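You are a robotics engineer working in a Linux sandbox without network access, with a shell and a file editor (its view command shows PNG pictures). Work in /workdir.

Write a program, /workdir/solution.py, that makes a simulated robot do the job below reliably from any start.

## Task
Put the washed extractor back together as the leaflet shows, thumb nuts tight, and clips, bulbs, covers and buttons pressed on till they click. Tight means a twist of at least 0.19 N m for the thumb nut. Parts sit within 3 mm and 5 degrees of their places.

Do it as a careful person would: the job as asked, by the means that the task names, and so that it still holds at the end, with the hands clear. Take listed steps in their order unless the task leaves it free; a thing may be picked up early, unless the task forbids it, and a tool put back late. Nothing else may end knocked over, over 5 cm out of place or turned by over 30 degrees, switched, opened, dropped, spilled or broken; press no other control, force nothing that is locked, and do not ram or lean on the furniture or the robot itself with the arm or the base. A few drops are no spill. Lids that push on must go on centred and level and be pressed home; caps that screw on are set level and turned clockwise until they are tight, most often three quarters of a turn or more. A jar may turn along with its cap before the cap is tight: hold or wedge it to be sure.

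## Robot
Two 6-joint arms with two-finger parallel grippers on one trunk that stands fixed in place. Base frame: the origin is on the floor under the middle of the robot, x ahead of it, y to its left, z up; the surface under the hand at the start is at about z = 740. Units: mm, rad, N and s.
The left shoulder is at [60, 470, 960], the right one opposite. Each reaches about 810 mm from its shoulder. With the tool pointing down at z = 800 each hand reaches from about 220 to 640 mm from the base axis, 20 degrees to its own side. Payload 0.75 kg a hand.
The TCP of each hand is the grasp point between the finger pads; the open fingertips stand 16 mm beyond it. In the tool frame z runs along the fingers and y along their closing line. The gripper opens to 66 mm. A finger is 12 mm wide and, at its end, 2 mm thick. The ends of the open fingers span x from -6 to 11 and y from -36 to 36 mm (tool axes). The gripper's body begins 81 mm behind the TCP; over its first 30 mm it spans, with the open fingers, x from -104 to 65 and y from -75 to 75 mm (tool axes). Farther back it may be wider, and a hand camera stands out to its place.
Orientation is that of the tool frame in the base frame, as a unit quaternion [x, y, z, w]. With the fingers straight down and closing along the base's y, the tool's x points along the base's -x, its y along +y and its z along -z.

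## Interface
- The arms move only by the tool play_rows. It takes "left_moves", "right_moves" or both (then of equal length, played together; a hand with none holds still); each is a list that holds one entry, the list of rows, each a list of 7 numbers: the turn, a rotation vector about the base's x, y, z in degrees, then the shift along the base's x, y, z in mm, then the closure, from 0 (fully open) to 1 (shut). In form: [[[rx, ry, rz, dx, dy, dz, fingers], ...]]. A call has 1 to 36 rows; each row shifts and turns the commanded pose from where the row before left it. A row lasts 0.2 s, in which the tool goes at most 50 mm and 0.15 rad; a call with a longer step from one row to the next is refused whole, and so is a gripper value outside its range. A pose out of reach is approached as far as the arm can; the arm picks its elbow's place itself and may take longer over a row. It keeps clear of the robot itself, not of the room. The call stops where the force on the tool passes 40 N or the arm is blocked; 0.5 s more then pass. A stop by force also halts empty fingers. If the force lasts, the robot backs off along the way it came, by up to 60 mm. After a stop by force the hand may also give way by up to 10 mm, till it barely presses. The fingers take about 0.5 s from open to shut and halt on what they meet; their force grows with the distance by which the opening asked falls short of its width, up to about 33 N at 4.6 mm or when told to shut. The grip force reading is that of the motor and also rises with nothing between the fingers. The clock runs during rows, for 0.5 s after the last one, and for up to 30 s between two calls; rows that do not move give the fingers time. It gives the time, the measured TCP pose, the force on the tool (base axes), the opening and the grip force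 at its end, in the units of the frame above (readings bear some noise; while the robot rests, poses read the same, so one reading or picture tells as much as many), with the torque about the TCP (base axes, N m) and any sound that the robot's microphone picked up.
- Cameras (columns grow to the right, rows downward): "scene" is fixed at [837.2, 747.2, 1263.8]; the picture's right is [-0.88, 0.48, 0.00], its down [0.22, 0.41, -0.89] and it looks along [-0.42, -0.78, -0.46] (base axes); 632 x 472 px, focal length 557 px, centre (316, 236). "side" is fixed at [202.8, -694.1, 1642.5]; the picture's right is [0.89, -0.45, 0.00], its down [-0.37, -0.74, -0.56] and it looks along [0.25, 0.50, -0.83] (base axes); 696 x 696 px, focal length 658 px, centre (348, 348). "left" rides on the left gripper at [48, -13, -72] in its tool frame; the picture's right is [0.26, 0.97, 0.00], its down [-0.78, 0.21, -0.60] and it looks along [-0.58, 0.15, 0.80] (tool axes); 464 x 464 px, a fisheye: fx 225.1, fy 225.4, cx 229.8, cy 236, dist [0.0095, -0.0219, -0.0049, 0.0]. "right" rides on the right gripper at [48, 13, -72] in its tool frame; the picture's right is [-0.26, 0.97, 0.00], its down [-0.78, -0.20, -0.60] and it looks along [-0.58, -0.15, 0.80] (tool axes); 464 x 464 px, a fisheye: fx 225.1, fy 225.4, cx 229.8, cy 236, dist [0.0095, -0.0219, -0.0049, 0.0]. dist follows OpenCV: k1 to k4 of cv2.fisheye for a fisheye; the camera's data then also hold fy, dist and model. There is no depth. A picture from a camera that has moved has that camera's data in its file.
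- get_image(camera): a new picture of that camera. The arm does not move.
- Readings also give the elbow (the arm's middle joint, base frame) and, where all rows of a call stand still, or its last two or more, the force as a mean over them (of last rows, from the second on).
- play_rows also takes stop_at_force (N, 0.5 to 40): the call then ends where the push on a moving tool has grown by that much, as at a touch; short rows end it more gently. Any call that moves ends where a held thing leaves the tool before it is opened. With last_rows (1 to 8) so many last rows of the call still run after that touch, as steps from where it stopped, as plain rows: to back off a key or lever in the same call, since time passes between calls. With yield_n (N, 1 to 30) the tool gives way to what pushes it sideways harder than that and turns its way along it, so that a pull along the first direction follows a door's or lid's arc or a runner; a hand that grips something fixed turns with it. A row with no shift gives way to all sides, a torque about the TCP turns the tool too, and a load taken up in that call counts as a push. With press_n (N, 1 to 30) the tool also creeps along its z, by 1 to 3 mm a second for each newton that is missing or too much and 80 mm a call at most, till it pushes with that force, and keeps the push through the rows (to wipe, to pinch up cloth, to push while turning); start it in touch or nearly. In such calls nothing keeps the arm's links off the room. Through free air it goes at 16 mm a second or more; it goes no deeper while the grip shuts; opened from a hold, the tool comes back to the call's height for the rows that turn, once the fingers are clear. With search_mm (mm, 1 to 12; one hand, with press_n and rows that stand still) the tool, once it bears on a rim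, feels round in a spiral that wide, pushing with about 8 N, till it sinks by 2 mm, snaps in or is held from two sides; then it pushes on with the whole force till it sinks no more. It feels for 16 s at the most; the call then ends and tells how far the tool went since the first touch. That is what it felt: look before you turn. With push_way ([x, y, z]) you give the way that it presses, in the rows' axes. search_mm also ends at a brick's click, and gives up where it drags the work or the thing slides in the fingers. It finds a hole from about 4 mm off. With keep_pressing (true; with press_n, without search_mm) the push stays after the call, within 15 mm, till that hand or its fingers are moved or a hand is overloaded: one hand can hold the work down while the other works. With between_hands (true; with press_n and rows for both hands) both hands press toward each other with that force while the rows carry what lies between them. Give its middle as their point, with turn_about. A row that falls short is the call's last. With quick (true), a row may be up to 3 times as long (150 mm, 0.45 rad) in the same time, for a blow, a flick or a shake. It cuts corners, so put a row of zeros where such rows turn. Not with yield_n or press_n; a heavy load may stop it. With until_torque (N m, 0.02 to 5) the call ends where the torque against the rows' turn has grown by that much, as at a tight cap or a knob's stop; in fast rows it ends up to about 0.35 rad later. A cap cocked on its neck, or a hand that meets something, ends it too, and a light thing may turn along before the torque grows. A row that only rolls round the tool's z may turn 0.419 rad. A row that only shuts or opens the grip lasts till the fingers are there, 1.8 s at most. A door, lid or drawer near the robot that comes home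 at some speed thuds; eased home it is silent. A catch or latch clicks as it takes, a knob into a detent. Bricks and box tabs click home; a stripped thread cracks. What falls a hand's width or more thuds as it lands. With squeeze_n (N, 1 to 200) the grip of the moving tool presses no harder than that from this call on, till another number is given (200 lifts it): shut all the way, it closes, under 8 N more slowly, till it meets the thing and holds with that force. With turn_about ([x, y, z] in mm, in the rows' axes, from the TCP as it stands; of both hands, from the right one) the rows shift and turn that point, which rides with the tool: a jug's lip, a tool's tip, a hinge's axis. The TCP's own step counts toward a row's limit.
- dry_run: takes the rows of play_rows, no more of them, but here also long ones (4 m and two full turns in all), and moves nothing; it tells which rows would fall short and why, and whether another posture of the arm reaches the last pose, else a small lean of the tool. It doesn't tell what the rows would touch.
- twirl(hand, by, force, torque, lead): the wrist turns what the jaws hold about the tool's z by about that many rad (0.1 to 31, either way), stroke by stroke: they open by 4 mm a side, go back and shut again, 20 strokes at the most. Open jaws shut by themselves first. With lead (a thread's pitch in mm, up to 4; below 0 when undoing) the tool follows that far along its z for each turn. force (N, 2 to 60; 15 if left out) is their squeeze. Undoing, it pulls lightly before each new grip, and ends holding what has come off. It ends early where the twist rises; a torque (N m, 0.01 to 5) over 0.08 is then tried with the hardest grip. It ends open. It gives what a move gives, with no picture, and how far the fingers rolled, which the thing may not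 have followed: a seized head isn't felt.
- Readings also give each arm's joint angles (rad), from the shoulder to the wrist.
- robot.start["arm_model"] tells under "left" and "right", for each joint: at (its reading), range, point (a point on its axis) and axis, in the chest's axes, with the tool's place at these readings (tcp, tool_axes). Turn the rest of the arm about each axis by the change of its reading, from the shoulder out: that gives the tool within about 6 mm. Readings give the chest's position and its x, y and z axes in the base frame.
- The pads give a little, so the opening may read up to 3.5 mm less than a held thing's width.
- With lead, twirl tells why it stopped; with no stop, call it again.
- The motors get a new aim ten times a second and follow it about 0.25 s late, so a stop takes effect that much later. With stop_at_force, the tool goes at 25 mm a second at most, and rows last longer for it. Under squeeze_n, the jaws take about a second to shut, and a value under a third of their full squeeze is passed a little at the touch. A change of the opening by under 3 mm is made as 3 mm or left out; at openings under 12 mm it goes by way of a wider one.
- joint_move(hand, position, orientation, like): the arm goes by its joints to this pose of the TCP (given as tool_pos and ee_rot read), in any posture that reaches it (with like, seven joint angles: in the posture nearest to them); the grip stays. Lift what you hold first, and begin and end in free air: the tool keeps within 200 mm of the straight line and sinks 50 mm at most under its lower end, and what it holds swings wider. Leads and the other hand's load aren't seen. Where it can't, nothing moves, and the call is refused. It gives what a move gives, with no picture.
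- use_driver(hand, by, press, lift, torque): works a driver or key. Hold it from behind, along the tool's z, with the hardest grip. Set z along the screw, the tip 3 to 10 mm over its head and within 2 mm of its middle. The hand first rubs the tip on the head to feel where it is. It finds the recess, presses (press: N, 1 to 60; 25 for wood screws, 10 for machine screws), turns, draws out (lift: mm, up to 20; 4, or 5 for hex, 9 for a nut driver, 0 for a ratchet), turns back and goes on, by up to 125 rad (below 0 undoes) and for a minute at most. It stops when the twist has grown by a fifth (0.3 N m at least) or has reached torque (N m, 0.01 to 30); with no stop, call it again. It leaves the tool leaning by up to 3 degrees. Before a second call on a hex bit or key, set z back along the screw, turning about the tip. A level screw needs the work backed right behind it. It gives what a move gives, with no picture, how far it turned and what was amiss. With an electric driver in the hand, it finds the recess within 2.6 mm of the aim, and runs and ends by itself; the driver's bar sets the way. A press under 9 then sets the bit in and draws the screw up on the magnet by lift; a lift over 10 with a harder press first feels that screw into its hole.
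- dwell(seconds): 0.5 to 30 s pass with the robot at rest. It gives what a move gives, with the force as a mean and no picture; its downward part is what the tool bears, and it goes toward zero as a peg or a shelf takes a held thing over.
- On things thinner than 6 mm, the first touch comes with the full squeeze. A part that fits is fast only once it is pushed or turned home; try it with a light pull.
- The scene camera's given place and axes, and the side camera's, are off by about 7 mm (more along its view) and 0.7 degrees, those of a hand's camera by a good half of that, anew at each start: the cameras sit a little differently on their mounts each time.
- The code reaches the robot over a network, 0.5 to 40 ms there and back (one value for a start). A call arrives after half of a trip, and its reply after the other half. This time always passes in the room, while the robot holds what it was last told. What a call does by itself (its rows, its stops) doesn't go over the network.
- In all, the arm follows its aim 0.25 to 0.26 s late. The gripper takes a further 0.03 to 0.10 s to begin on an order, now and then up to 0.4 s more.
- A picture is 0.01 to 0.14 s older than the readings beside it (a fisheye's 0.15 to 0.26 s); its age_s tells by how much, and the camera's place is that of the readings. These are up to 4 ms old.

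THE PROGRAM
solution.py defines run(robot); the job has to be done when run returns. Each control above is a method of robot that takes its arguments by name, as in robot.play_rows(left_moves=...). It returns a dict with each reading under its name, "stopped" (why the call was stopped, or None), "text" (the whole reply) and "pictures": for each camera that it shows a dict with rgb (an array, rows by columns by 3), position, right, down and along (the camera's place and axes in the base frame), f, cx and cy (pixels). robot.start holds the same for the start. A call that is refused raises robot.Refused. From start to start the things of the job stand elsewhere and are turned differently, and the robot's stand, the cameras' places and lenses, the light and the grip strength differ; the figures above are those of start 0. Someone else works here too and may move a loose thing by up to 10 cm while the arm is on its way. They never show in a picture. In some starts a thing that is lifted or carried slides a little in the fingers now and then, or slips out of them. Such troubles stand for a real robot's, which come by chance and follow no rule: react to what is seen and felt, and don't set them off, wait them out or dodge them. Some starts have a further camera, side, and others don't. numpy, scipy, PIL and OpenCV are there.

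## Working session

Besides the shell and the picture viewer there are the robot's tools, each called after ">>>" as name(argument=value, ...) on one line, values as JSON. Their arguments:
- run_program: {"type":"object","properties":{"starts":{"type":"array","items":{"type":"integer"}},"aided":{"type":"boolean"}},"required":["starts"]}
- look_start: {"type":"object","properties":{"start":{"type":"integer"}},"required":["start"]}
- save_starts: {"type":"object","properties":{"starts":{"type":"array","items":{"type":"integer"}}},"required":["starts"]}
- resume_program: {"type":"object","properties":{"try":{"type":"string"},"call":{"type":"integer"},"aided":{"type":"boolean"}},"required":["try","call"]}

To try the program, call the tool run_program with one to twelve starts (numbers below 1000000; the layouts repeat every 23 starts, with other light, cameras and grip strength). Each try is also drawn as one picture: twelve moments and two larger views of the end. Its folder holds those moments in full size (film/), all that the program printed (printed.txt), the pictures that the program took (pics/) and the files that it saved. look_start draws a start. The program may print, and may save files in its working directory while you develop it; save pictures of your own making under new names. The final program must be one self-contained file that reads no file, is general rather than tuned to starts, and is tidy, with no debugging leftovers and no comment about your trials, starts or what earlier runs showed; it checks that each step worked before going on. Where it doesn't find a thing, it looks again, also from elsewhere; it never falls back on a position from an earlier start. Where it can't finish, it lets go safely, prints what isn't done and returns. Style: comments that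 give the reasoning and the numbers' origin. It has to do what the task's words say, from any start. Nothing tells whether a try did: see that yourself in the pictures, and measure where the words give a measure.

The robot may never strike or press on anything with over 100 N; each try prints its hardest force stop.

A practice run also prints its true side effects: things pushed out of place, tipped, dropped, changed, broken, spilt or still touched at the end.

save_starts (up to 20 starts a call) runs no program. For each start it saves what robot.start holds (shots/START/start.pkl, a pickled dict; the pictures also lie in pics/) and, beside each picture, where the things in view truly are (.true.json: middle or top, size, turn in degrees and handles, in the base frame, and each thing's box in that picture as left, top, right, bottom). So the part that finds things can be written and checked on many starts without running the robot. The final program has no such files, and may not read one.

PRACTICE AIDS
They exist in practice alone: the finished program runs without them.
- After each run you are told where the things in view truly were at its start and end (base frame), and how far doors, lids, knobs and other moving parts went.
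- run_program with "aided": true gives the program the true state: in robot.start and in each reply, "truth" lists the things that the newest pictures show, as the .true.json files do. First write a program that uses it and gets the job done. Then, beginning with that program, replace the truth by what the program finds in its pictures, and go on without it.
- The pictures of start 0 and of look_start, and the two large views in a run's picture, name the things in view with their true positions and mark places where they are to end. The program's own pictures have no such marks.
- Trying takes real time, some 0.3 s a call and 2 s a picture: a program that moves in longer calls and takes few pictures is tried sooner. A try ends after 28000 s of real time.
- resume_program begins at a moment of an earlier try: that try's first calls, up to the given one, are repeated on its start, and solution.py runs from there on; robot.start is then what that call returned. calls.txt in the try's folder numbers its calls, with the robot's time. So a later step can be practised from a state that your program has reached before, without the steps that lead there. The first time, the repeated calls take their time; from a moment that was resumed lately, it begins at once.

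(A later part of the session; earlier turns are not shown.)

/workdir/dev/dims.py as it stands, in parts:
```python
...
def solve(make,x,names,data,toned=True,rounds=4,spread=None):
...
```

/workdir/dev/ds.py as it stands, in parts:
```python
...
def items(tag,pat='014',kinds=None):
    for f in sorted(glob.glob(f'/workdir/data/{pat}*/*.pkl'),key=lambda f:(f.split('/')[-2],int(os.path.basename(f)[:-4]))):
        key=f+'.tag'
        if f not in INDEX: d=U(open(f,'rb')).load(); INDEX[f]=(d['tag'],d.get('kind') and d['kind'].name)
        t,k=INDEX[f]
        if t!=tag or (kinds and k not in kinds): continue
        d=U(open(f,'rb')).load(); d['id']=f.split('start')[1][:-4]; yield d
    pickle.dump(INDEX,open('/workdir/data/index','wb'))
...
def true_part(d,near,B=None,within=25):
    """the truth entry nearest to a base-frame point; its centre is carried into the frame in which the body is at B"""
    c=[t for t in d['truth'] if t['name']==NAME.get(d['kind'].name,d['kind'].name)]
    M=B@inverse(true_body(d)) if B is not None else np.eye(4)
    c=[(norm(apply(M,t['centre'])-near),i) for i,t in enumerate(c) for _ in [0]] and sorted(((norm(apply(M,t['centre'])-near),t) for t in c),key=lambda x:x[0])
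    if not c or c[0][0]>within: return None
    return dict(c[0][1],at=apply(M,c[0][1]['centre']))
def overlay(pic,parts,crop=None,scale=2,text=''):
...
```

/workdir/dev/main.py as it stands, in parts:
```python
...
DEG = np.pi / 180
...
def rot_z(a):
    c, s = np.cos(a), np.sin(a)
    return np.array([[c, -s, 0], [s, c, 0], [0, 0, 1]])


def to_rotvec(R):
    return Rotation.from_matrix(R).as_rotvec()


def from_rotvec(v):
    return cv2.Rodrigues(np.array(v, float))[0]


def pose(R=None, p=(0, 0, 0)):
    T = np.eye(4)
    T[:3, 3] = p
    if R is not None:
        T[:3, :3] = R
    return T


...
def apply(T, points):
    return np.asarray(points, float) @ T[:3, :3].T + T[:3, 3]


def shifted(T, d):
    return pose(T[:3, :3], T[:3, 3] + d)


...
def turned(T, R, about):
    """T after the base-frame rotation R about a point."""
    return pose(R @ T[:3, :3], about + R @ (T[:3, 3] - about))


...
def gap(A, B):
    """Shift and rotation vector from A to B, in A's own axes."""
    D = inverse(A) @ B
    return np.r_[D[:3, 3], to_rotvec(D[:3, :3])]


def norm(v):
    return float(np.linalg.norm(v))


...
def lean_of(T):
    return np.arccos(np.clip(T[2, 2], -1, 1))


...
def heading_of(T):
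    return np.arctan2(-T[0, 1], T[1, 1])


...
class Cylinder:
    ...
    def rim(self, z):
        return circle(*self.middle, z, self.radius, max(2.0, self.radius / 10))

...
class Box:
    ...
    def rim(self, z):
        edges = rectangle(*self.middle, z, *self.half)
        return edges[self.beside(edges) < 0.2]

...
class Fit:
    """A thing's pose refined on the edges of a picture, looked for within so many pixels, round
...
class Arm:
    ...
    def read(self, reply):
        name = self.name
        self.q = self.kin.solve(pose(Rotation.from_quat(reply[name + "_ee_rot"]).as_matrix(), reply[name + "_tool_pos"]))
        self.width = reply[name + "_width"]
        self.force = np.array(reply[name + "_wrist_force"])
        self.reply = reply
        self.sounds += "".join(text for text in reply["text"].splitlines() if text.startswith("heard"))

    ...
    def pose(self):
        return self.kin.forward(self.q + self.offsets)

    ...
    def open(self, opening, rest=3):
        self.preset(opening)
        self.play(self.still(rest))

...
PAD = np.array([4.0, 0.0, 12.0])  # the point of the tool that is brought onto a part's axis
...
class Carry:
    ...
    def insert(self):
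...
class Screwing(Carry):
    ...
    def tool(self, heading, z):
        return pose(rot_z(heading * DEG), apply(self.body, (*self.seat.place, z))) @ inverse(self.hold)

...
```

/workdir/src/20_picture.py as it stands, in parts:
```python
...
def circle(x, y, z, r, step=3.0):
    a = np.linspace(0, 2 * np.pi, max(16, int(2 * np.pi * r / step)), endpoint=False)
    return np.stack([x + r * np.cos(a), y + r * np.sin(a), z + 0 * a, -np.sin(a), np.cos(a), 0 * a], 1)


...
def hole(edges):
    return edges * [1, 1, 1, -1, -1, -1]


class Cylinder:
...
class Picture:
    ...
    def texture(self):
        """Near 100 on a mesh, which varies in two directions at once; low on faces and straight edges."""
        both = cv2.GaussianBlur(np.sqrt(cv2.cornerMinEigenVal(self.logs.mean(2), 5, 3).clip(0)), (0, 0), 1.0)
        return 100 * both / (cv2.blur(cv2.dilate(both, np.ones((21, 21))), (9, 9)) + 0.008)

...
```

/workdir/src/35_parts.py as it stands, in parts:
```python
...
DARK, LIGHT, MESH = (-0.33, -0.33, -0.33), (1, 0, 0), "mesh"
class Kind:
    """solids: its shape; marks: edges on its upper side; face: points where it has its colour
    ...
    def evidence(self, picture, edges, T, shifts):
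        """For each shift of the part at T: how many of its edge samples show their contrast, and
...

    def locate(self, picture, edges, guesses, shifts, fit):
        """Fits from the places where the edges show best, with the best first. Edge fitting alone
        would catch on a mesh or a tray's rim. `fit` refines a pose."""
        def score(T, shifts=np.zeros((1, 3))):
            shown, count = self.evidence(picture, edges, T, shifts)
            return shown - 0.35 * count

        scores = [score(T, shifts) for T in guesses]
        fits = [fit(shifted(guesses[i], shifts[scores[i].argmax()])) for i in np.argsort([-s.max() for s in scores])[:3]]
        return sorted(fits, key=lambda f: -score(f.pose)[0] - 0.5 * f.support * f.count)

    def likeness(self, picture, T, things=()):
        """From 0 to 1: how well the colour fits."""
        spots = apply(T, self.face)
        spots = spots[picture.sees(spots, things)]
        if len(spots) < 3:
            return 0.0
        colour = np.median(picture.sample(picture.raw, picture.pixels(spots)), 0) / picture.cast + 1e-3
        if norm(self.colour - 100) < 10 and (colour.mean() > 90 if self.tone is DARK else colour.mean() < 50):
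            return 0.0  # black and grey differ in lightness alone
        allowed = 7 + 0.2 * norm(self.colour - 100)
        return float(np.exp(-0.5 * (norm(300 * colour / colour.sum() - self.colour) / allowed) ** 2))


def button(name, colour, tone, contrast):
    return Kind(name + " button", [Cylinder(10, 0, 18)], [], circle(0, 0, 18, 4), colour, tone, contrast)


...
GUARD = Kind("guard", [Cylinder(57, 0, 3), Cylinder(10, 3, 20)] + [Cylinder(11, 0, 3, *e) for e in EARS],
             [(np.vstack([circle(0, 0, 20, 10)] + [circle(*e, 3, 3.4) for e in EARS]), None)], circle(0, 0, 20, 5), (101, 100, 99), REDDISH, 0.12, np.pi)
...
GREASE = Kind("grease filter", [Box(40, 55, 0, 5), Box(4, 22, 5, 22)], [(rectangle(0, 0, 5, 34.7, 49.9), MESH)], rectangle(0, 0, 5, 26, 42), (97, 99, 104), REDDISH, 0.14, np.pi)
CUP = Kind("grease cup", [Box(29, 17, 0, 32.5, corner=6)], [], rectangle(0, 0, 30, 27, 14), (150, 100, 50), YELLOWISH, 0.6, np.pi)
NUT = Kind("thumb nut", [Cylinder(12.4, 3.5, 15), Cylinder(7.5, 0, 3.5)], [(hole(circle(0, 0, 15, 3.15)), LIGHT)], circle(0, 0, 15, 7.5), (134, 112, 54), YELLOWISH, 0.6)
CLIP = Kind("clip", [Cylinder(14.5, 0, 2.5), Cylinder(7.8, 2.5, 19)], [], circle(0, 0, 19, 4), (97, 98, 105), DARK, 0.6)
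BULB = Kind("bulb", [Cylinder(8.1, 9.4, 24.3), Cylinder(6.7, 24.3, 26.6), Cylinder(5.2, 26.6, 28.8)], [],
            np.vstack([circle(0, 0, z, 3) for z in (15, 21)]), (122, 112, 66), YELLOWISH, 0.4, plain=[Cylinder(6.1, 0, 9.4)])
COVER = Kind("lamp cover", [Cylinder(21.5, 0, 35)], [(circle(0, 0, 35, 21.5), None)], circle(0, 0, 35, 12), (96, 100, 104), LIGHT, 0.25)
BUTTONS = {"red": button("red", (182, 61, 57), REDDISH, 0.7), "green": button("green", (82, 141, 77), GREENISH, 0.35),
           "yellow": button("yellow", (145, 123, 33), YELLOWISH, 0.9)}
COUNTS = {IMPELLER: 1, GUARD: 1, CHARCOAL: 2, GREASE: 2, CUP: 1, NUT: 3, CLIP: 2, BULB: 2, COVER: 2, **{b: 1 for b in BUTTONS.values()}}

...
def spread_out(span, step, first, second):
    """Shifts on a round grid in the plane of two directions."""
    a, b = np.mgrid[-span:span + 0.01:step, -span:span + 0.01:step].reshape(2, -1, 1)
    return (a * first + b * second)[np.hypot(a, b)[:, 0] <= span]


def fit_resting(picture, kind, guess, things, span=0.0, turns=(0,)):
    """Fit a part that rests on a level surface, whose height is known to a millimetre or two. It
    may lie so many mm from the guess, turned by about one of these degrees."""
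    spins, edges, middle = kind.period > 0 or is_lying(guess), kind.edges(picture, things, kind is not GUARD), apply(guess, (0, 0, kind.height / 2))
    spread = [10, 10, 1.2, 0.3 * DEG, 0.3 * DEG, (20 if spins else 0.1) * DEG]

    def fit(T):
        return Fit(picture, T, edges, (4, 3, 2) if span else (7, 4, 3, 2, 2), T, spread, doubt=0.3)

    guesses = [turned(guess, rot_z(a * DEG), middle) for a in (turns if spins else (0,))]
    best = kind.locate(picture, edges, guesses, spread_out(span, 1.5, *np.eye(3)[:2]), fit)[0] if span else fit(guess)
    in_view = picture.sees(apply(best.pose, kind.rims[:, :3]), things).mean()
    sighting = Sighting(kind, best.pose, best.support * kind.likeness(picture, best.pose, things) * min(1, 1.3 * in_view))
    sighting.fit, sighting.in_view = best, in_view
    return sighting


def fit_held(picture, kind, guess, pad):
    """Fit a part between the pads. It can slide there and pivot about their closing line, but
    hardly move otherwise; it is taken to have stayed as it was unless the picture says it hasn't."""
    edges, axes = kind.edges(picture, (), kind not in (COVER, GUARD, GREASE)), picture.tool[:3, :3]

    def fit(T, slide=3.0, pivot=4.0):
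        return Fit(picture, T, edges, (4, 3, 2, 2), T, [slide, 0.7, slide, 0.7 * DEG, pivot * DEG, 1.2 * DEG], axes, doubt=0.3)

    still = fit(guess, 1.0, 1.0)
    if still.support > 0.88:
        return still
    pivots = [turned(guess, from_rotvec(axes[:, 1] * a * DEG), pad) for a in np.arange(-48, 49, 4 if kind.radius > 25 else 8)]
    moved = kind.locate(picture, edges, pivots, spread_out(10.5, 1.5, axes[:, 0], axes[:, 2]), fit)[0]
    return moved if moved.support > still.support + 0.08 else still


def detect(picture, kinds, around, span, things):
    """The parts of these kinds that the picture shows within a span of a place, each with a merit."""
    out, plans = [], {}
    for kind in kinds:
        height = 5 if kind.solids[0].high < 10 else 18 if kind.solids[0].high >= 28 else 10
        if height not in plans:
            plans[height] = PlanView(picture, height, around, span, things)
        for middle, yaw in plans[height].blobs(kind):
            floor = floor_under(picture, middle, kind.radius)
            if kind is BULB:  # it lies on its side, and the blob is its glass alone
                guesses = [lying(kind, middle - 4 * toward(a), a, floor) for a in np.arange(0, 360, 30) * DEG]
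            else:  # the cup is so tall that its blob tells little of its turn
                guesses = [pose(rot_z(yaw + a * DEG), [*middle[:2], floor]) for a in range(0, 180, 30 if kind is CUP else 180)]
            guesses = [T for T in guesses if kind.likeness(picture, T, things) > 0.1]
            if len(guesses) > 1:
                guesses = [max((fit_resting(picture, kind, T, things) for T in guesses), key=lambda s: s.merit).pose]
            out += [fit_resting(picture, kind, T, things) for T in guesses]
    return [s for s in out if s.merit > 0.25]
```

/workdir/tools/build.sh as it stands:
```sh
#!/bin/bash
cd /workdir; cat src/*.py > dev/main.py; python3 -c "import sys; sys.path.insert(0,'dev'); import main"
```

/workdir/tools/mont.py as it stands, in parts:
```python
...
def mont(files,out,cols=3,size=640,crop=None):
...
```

View /workdir/v/m1.png

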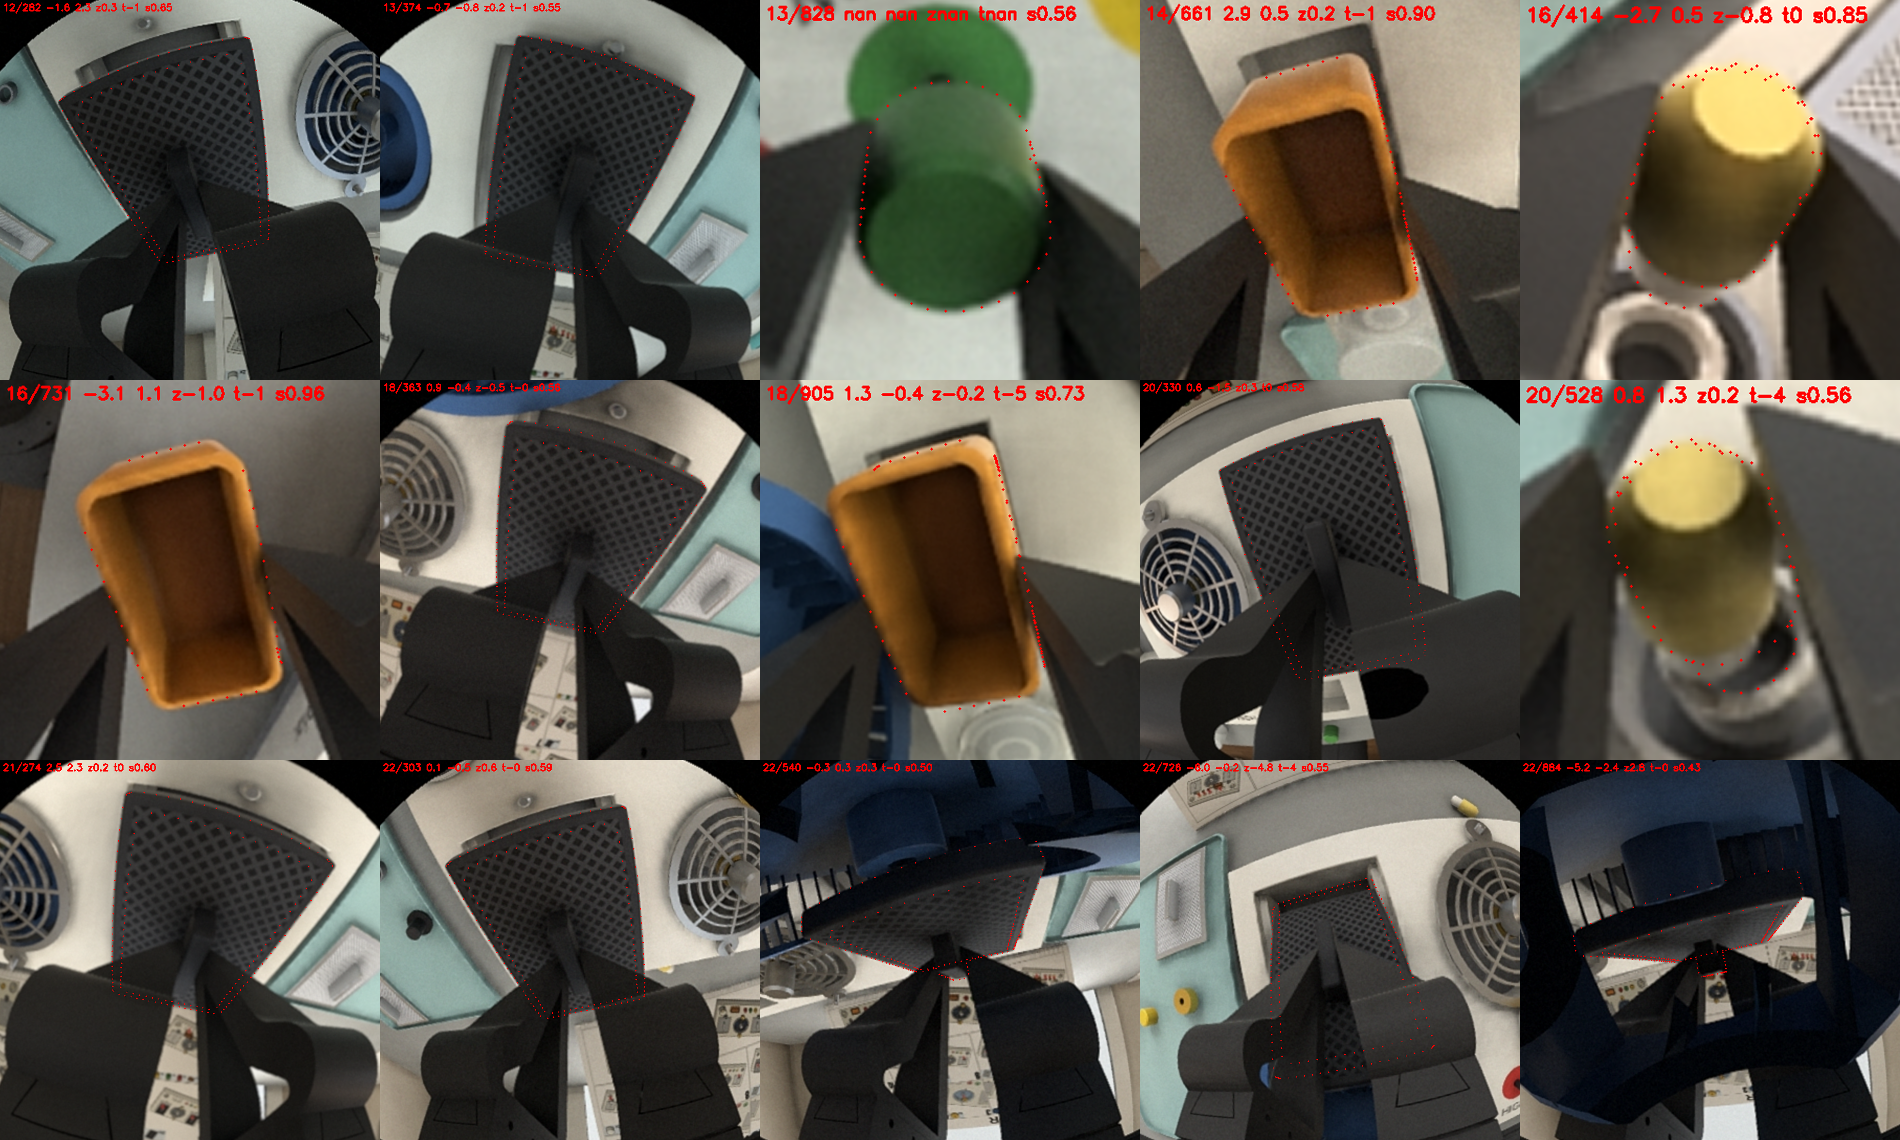

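```bash
cd /workdir; python - <<'E'
p='src/20_picture.py'; s=open(p).read()
s=s.replace(".clip(0)), (0, 0), 1.0)",".clip(0)), (0, 0), 2.2)").replace("return 100 * both","return 150 * both").replace("Near 100 on a mesh","High on a mesh")
open(p,'w').write(s)
p='src/35_parts.py'; s=open(p).read()
s=s.replace("[Cylinder(10, 0, 18)], [],","[Cylinder(10, 0, 18)], [(circle(0, 0, 18, 10), None)],")
s=s.replace("Cylinder(5.2, 26.6, 28.8)], [],","Cylinder(5.2, 26.6, 28.8)], [(circle(0, 0, 28.8, 5), None)],")
s=s.replace("[(hole(circle(0, 0, 15, 3.15)), LIGHT)]","[(hole(circle(0, 0, 15, 3.15)), LIGHT), (circle(0, 0, 15, 12.4), None)]")
open(p,'w').write(s)
E
bash tools/build.sh
cat > /tmp/a.py <<'E'
import sys; sys.path.insert(0,'/workdir/dev')
from ds import *
ims=[]; L=[]
for d in items('sight',kinds=['red button','yellow button','green button','clip','lamp cover','bulb','thumb nut','impeller','guard']):
    k,p=d['kind'],d['picture']; guess=p.tool@d['hold']; f=fit_held(p,k,guess,apply(p.tool,PAD))
    dd=p.tool[:3,:3].T@(apply(f.pose,(0,0,k.height/2))-apply(guess,(0,0,k.height/2))); a=to_rotvec(f.pose[:3,:3]@guess[:3,:3].T)@p.tool[:3,1]/DEG
    if norm(dd)>3.5 or abs(a)>6: L.append((d,f,guess,dd,a))
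print(collections.Counter(x[0]['kind'].name for x in L))
L=[x for x in L if x[0]['kind'] is not BULB][::2][:12]+[x for x in L if x[0]['kind'] is BULB][::2][:8]
mont([overlay(d['picture'],[(d['kind'],f.pose),(d['kind'],g)],crop=int(60+5*d['kind'].radius),scale=4,text=d['id']+' x%.1f z%.1f p%.0f s%.2f'%(dd[0],dd[2],a,f.support)) for d,f,g,dd,a in L],'/workdir/v/m1.png',5,380)
E
python /tmp/a.py
```

```text
Counter({'bulb': 9, 'clip': 3, 'lamp cover': 2, 'yellow button': 2, 'guard': 1, 'red button': 1})
```

View /workdir/v/m1.png

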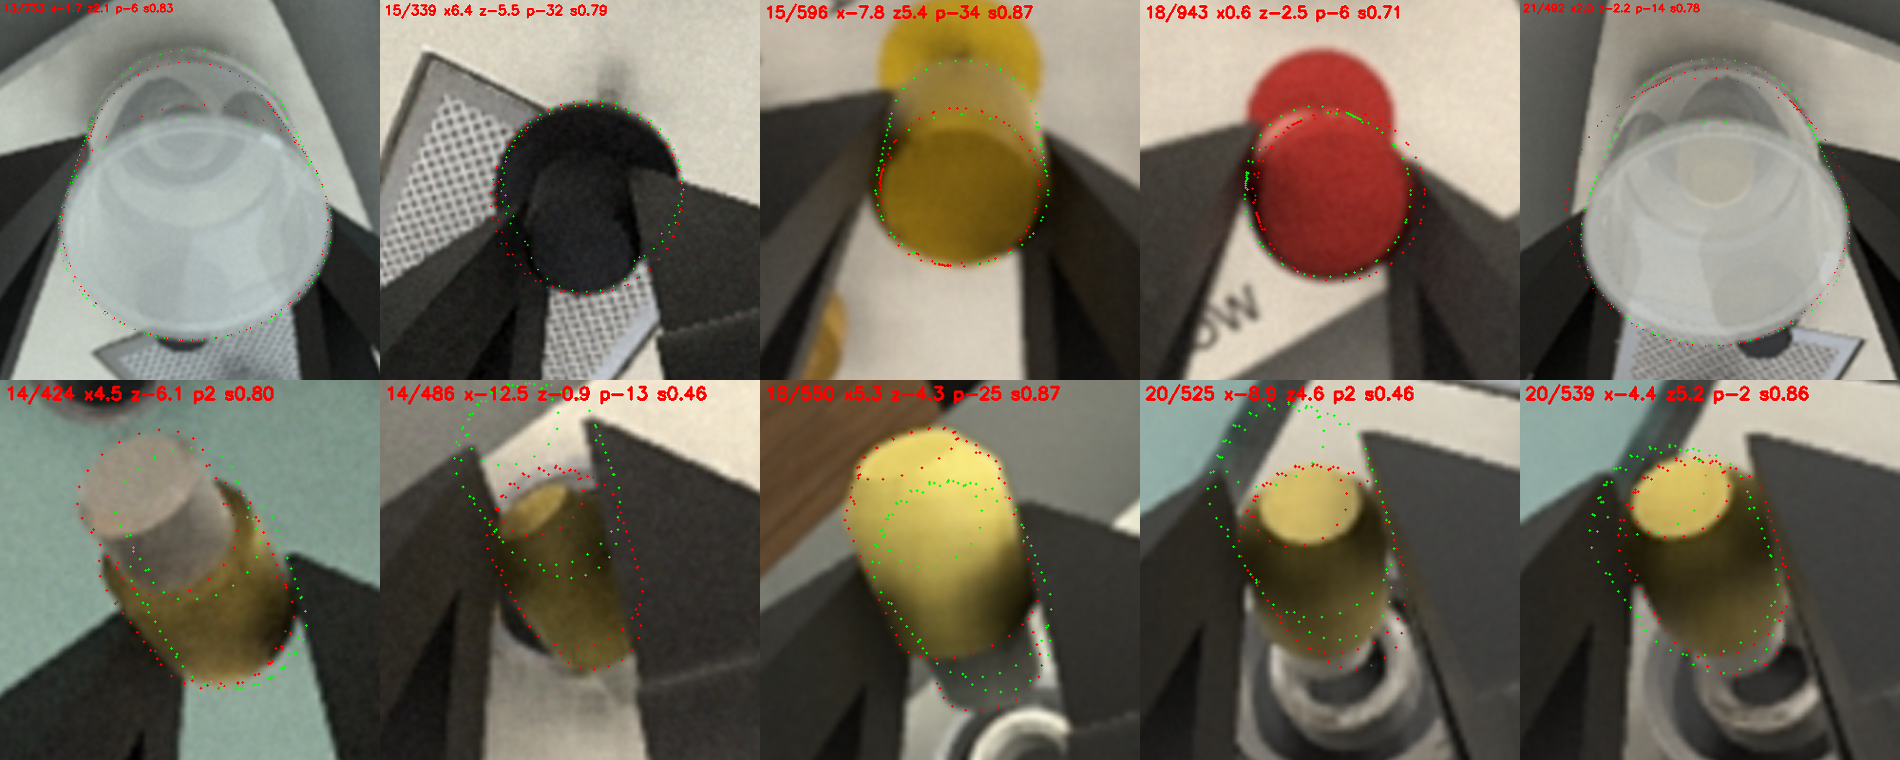

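```bash
cd /workdir; python - <<'E'
p='src/35_parts.py'; s=open(p).read()
a=s.index('    def locate(self'); b=s.index('    def likeness')
s=s[:a]+'''    def locate(self, picture, edges, guesses, shifts, fit, odds=None):
        """The best fit from the places where the edges show best; edge fitting alone would catch
        on a mesh or a tray's rim. `fit` refines a pose; `odds` tells how much support an unlikely
        one has to have beyond the others."""
        def score(T, shifts=np.zeros((1, 3))):
            shown, count = self.evidence(picture, edges, T, shifts)
            return shown - (0.35 + (odds(T) if odds else 0)) * count

        scores = [score(T, shifts) for T in guesses]
        fits = [fit(shifted(guesses[i], shifts[scores[i].argmax()])) for i in np.argsort([-s.max() for s in scores])[:3]]
        return max(fits, key=lambda f: score(f.pose)[0] + 0.5 * f.support * f.count)

'''+s[b:]
s=s.replace("*np.eye(3)[:2]), fit)[0] if span","*np.eye(3)[:2]), fit) if span")
a=s.index('def fit_held'); b=s.index('def detect')
s=s[:a]+'''def fit_held(picture, kind, guess, pad):
    """Fit a part between the pads. It can slide there and pivot about their closing line, but
    hardly move otherwise; it is taken to have stayed as it was unless the picture says it hasn't."""
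    edges, axes = kind.edges(picture, (), kind not in PALE), picture.tool[:3, :3]

    def fit(T, slide=3.0, pivot=4.0):
        return Fit(picture, T, edges, (4, 3, 2, 2), T, [slide, 0.7, slide, 0.7 * DEG, pivot * DEG, 1.2 * DEG], axes, doubt=0.3)

    def odds(T):  # a small part's outline tells little of its pivot
        return 5 * norm(gap(guess, T)[3:]) / kind.radius

    still = fit(guess, 1.0, 1.0 if kind.radius < 25 else 2.5)
    if still.support > 0.88:
        return still
    pivots = [turned(guess, from_rotvec(axes[:, 1] * a * DEG), pad) for a in np.arange(-48, 49, 4 if kind.radius > 25 else 8)]
    moved = kind.locate(picture, edges, pivots, spread_out(10.5, 1.5, axes[:, 0], axes[:, 2]), fit, odds)
    return moved if moved.support > still.support + 0.07 + odds(moved.pose) else still


'''+s[b:]
s=s.replace("COUNTS = {","PALE = (GUARD, GREASE, COVER, *BUTTONS.values())  # their tone doesn't tell them from the body\nCOUNTS = {")
open(p,'w').write(s)
E
bash tools/build.sh
cat > /tmp/a.py <<'E'
import sys; sys.path.insert(0,'/workdir/dev')
from ds import *
D=[d for d in items('sight',kinds=['grease cup']) if d['seat']]
def mk(solids,marks): return Kind('grease cup',solids,marks,CUP.face,CUP.colour,CUP.tone,CUP.contrast,np.pi)
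def inner(x,y,z=32,t=LIGHT): return [(hole(Box(x,y,0,0,corner=2.5).rim(z)),t)]
np.set_printoptions(precision=2)
for name,k in dict(plain=CUP,a=mk([Box(29,17,0,32.5,corner=6)],inner(26.8,14.4)),b=mk([Box(29.9,17.1,30,32,corner=5),Box(28.6,16.3,0,30,corner=5)],inner(27.3,14.2)),c=mk([Box(29.6,17,0,31,corner=5)],inner(27.3,14.5,31)),d=mk([Box(29.6,17,0,31,corner=5)],inner(27.3,14.5,31,None))).items():
    R=[]; ims=[]
    for d in D:
        p=d['picture']; g=p.tool@d['hold']; t=true_part(d,apply(g,(0,0,16)),d['seen_body'],22)
        if not t: continue
        f=fit_held(p,k,g,apply(p.tool,PAD)); f=fit_held(p,k,f.pose,apply(p.tool,PAD))
        R.append(np.r_[rot_z(-heading_of(p.tool))@(apply(f.pose,(0,0,16))-t['at']),lean_of(f.pose)/DEG-t['tilt'],f.support,f.swell,t['tilt']])
        if name=='b': ims.append(overlay(p,[(k,f.pose)],crop=190,scale=3,text=d['id']+' %.1f %.1f z%.1f t%.0f s%.2f %.1f T%d'%tuple(R[-1])))
    R=np.array(R); print(name,np.median(R,0),np.percentile(abs(R[:,:4]),[70,90],0).ravel())
    if ims: mont(ims[::4][:10],'/workdir/v/m1.png',5,380)
E
python /tmp/a.py
```

```text
plain [ 0.05 -0.12 -0.6  -0.26  0.9   0.01  4.  ] [ 1.99  1.06  2.39  4.53  3.32  1.57  5.36 15.52]
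a [ 0.31 -0.14 -0.05  0.02  0.72 -0.07  4.  ] [ 2.    1.02  3.06  5.65  3.5   1.64  5.29 14.36]
b [ 0.38 -0.35 -0.11 -0.21  0.69  0.01  4.  ] [1.26 0.99 1.08 1.35 1.88 1.77 1.82 4.37]
c [ 0.66 -0.21  0.24 -0.67  0.71  0.02  4.  ] [ 1.84  0.98  2.33  4.05  3.27  1.47  4.61 12.34]
d [ 0.65 -0.11  0.29 -0.1   0.72  0.04  4.  ] [1.64 1.02 1.93 2.86 2.85 1.61 3.81 7.45]
```

View /workdir/v/m1.png

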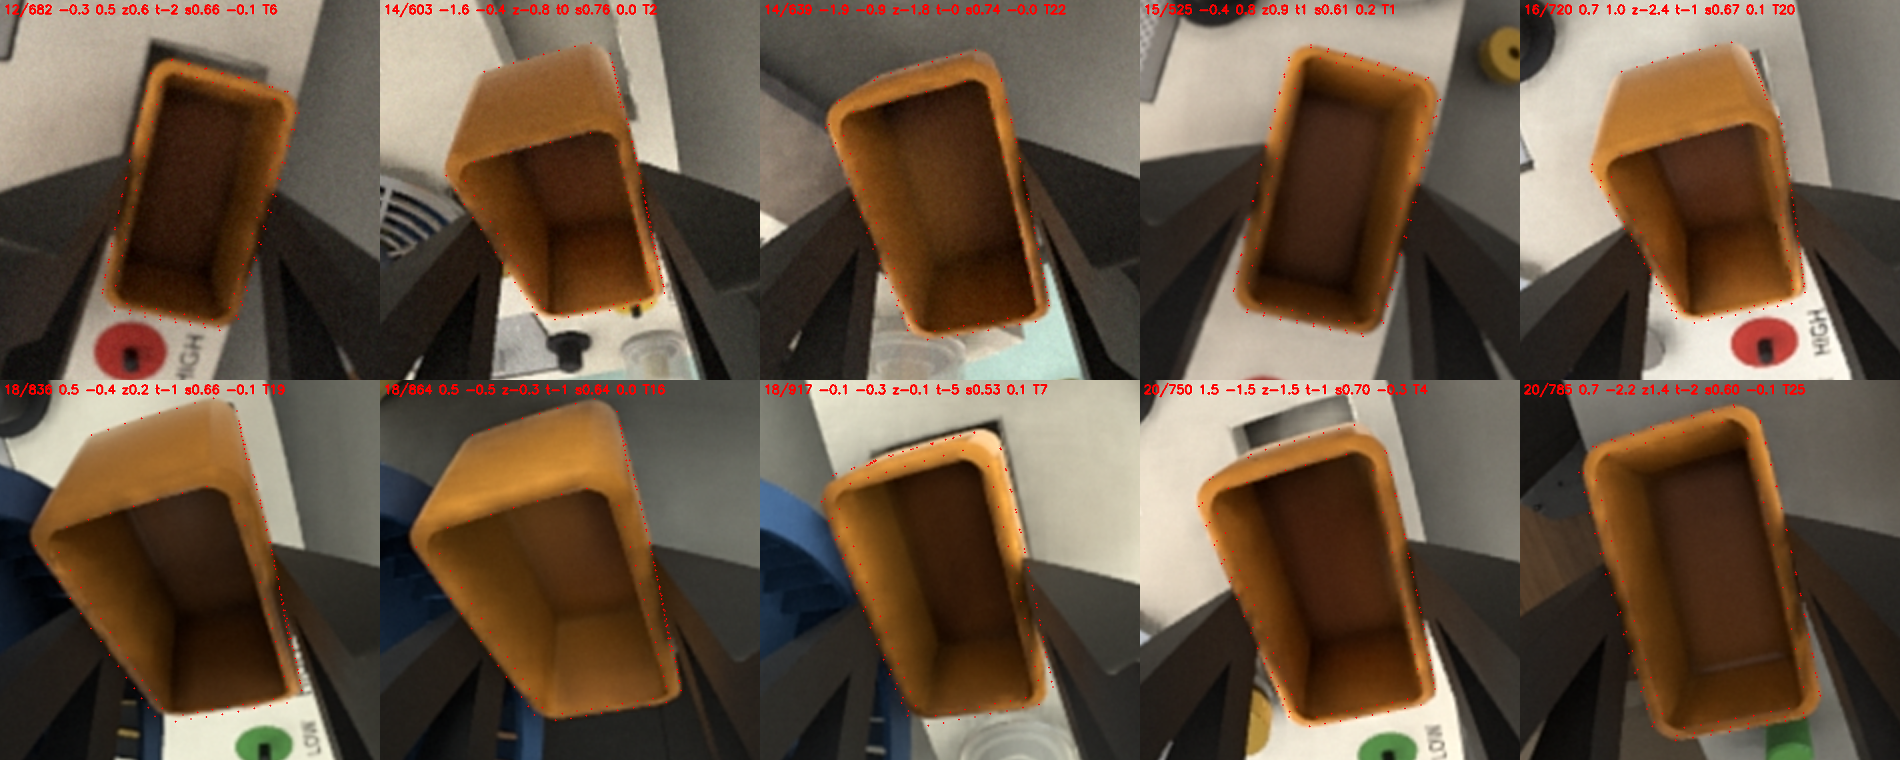

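```bash
cd /workdir; cat > /tmp/a.py <<'E'
import sys; sys.path.insert(0,'/workdir/dev')
from dims import *
def mk(hx,hy,top,bx,by,ix,iy,c): return Kind('grease cup',[Box(hx,hy,top-2.5,top,corner=c),Box((hx+bx)/2,(hy+by)/2,top/2,top-2.5,corner=c),Box(bx,by,0,top/2,corner=c)],[(hole(Box(ix,iy,0,0,corner=2.5).rim(31.5)),LIGHT)],CUP.face,CUP.colour,CUP.tone,CUP.contrast,np.pi)
kb=Kind('grease cup',[Box(29.9,17.1,30,32,corner=5),Box(28.6,16.3,0,30,corner=5)],[(hole(Box(27.3,14.2,0,0,corner=2.5).rim(32)),LIGHT)],CUP.face,CUP.colour,CUP.tone,CUP.contrast,np.pi)
D=[]
for d in items('sight',kinds=['grease cup']):
    if not d['seat']: continue
    p=d['picture']; g=p.tool@d['hold']; t=true_part(d,apply(g,(0,0,16)),d['seen_body'],22)
    if not t: continue
    f=fit_held(p,kb,g,apply(p.tool,PAD)); f=fit_held(p,kb,f.pose,apply(p.tool,PAD))
    if abs(lean_of(f.pose)/DEG-t['tilt'])<3: d['result']=f.pose; d['t']=t; D.append(d)
D=D[::2]
k,P_=solve(lambda hx,top,bx,by,ix,iy,c:mk(hx,17,top,bx,by,ix,iy,c),[29.8,31.5,28.4,16.2,27.3,14.2,5],'hx top bx by ix iy c',D,rounds=6,spread=[5,5,5,1*DEG,2*DEG,2*DEG])
mont([overlay(d['picture'],[(k,T)],crop=190,scale=3) for d,T in list(zip(D,P_))[::5][:5]],'/workdir/v/m1.png',4,470)
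E
python /tmp/a.py
```

```text
{'hx': 30.06, 'top': 30.09, 'bx': 27.87, 'by': 16.83, 'ix': 27.16, 'iy': 13.97, 'c': 6.63} 0.659
true distance / fitted, %: 0.99 0.85
```

```bash
cd /workdir; cat > /tmp/a.py <<'E'
import sys; sys.path.insert(0,'/workdir/dev')
from ds import *
D=[d for d in items('sight',kinds=['grease cup']) if d['seat']]
def mk(solids,marks): return Kind('grease cup',solids,marks,CUP.face,CUP.colour,CUP.tone,CUP.contrast,np.pi)
def inner(x,y,z=32,t=LIGHT): return [(hole(Box(x,y,0,0,corner=2.5).rim(z)),t)]
np.set_printoptions(precision=2)
for name,k in dict(three=mk([Box(30.2,17.1,27.5,30.4,corner=6.5),Box(29.2,17,15,27.5,corner=6.5),Box(28.1,16.7,0,15,corner=6.5)],inner(27.4,14.1,31.8)),two=mk([Box(30.2,17.1,27,30.5,corner=6.5),Box(28.3,16.7,0,27,corner=6.5)],inner(27.4,14.1,31.8))).items():
    R=[]
    for d in D:
        p=d['picture']; g=p.tool@d['hold']; t=true_part(d,apply(g,(0,0,16)),d['seen_body'],22)
        if not t: continue
        f=fit_held(p,k,g,apply(p.tool,PAD)); f=fit_held(p,k,f.pose,apply(p.tool,PAD))
        R.append(np.r_[rot_z(-heading_of(p.tool))@(apply(f.pose,(0,0,16))-t['at']),lean_of(f.pose)/DEG-t['tilt'],f.support,f.swell,t['tilt']])
    R=np.array(R); print(name,np.median(R,0),np.percentile(abs(R[:,:4]),[70,90],0).ravel())
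E
python /tmp/a.py
python - <<'E'
p='/workdir/src/35_parts.py'; s=open(p).read()
s=s.replace('''[Box(29, 17, 0, 32.5, corner=6)], [], rectangle''','''[Box(30.2, 17.1, 27, 30.5, corner=6.5), Box(28.3, 16.7, 0, 27, corner=6.5)],
           [(hole(Box(27.4, 14.1, 0, 0, corner=2.5).rim(31.8)), LIGHT)], rectangle''')
open(p,'w').write(s)
E
bash tools/build.sh; python dev/ev_find.py; cp v/m1.png v/m2.png; python dev/ev_held.py 2>/dev/null
```

```text
three [-0.04 -0.02  0.77 -0.41  0.79 -0.1   4.  ] [1.19 0.84 1.7  1.92 2.43 1.48 2.59 3.82]
two [ 0.   -0.03  0.91 -0.29  0.74 -0.08  4.  ] [1.31 0.88 1.36 1.39 2.   1.69 2.05 4.32]
impeller 34 err [-0.08 -0.01 -0.44  0.  ] [1.98 1.47 0.85 0.  ] p5 sup,ev,like,view [0.9  0.98 0.97 0.66] swell 0.01 0.09 t 0.02
thumb nut 48 err [-0.23  0.3  -0.37  0.  ] [1.44 1.45 0.72 0.  ] p5 sup,ev,like,view [0.93 0.98 0.89 1.  ] swell 0.06 0.07 t 0.03
guard 39 err [ 0.18 -0.36  0.48  0.07] [2.8  1.51 0.88 0.43] p5 sup,ev,like,view [0.8  0.76 0.33 0.74] swell 0.07 0.07 t 0.08
charcoal  104 err [ 0.03 -0.22  0.48  0.03] [2.82 1.73 1.32 0.55] p5 sup,ev,like,view [0.5  0.76 0.87 0.69] swell -0.05 0.12 t 0.08
grease fi 59 err [0.05 0.23 0.47 0.07] [2.38 1.64 0.93 0.57] p5 sup,ev,like,view [0.54 0.87 0.95 0.73] swell -0.08 0.12 t 0.08
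clip 40 err [-0.24 -0.66 -0.89  0.  ] [1.67 1.47 0.8  0.  ] p5 sup,ev,like,view [0.74 0.92 0.91 1.  ] swell -0.02 0.13 t 0.01
bulb 101 err [ 0.6 -0.3 -1.3  0. ] [3.11 1.99 1.58 0.  ] p5 sup,ev,like,view [0.55 0.78 0.88 1.  ] swell 0.0 0.15 t 0.1
lamp cove 18 err [ 2.38  2.17 -1.47  0.  ] [1.81 2.18 0.88 0.  ] p5 sup,ev,like,view [0.81 0.97 0.98 1.  ] swell -0.05 0.14 t 0.02
grease cu 47 err [-0.56 -0.52 -0.32  0.16] [2.37 1.64 1.33 0.48] p5 sup,ev,like,view [0.79 0.88 0.59 1.  ] swell -0.21 0.15 t 0.07
91
impeller 25 err [0.01 0.32 0.28 0.06] [1.28 0.71 0.71 0.33] sup [0.83 0.89 0.91] swell -0.16 0.07 t 0.02 moved [0.38 1.47]
thumb nut 48 err [ 0.46  0.02  0.2  -0.07] [0.76 0.76 0.61 0.55] sup [0.9  0.94 0.97] swell 0.05 0.11 t 0.01 moved [0.97 2.32]
guard 27 err [-0.13  0.    1.54 -0.25] [0.88 1.08 0.72 0.38] sup [0.49 0.76 0.8 ] swell -0.04 0.1 t 0.08 moved [0.46 1.96]
charcoal  123 err [ 0.06 -0.16  0.54 -0.11] [1.79 0.91 1.08 0.68] sup [0.39 0.51 0.57] swell -0.03 0.08 t 0.09 moved [ 4.02 11.64]
grease fi 83 err [-0.22  0.11  0.51 -0.01] [1.43 0.84 1.04 0.97] sup [0.56 0.66 0.71] swell -0.01 0.09 t 0.1 moved [1.09 5.89]
clip 36 err [ 0.71  0.01 -1.69 -0.28] [0.96 0.92 0.99 0.63] sup [0.72 0.76 0.79] swell -0.0 0.08 t 0.03 moved [0.5  1.28]
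bulb 72 err [-0.53 -0.09 -1.6  -0.37] [2.29 1.07 1.67 0.67] sup [0.63 0.77 0.82] swell -0.19 0.22 t 0.05 moved [1.24 4.16]
lamp cove 36 err [ 0.97  0.95 -1.48  0.05] [1.93 1.29 2.19 0.68] sup [0.68 0.76 0.82] swell -0.03 0.12 t 0.04 moved [1.03 2.78]
grease cu 51 err [-0.03 -0.02  0.26 -0.28] [1.19 0.9  1.02 1.11] sup [0.54 0.68 0.74] swell -0.06 0.13 t 0.08 moved [ 3.25 10.85]
red butto 18 err [nan nan nan nan] [nan nan nan nan] sup [0.85 0.92 0.95] swell -0.04 0.08 t 0.01 moved [0.51 1.62]
yellow bu 18 err [nan nan nan nan] [nan nan nan nan] sup [0.89 0.9  0.92] swell -0.12 0.09 t 0.0 moved [0.69 2.1 ]
green but 12 err [nan nan nan nan] [nan nan nan nan] sup [0.83 0.9  0.95] swell -0.04 0.05 t 0.01 moved [0.23 0.93]
177 Counter({'charcoal filter': 90, 'bulb': 30, 'grease filter': 22, 'grease cup': 16, 'lamp cover': 7, 'guard': 7, 'impeller': 3, 'clip': 1, 'thumb nut': 1})
```

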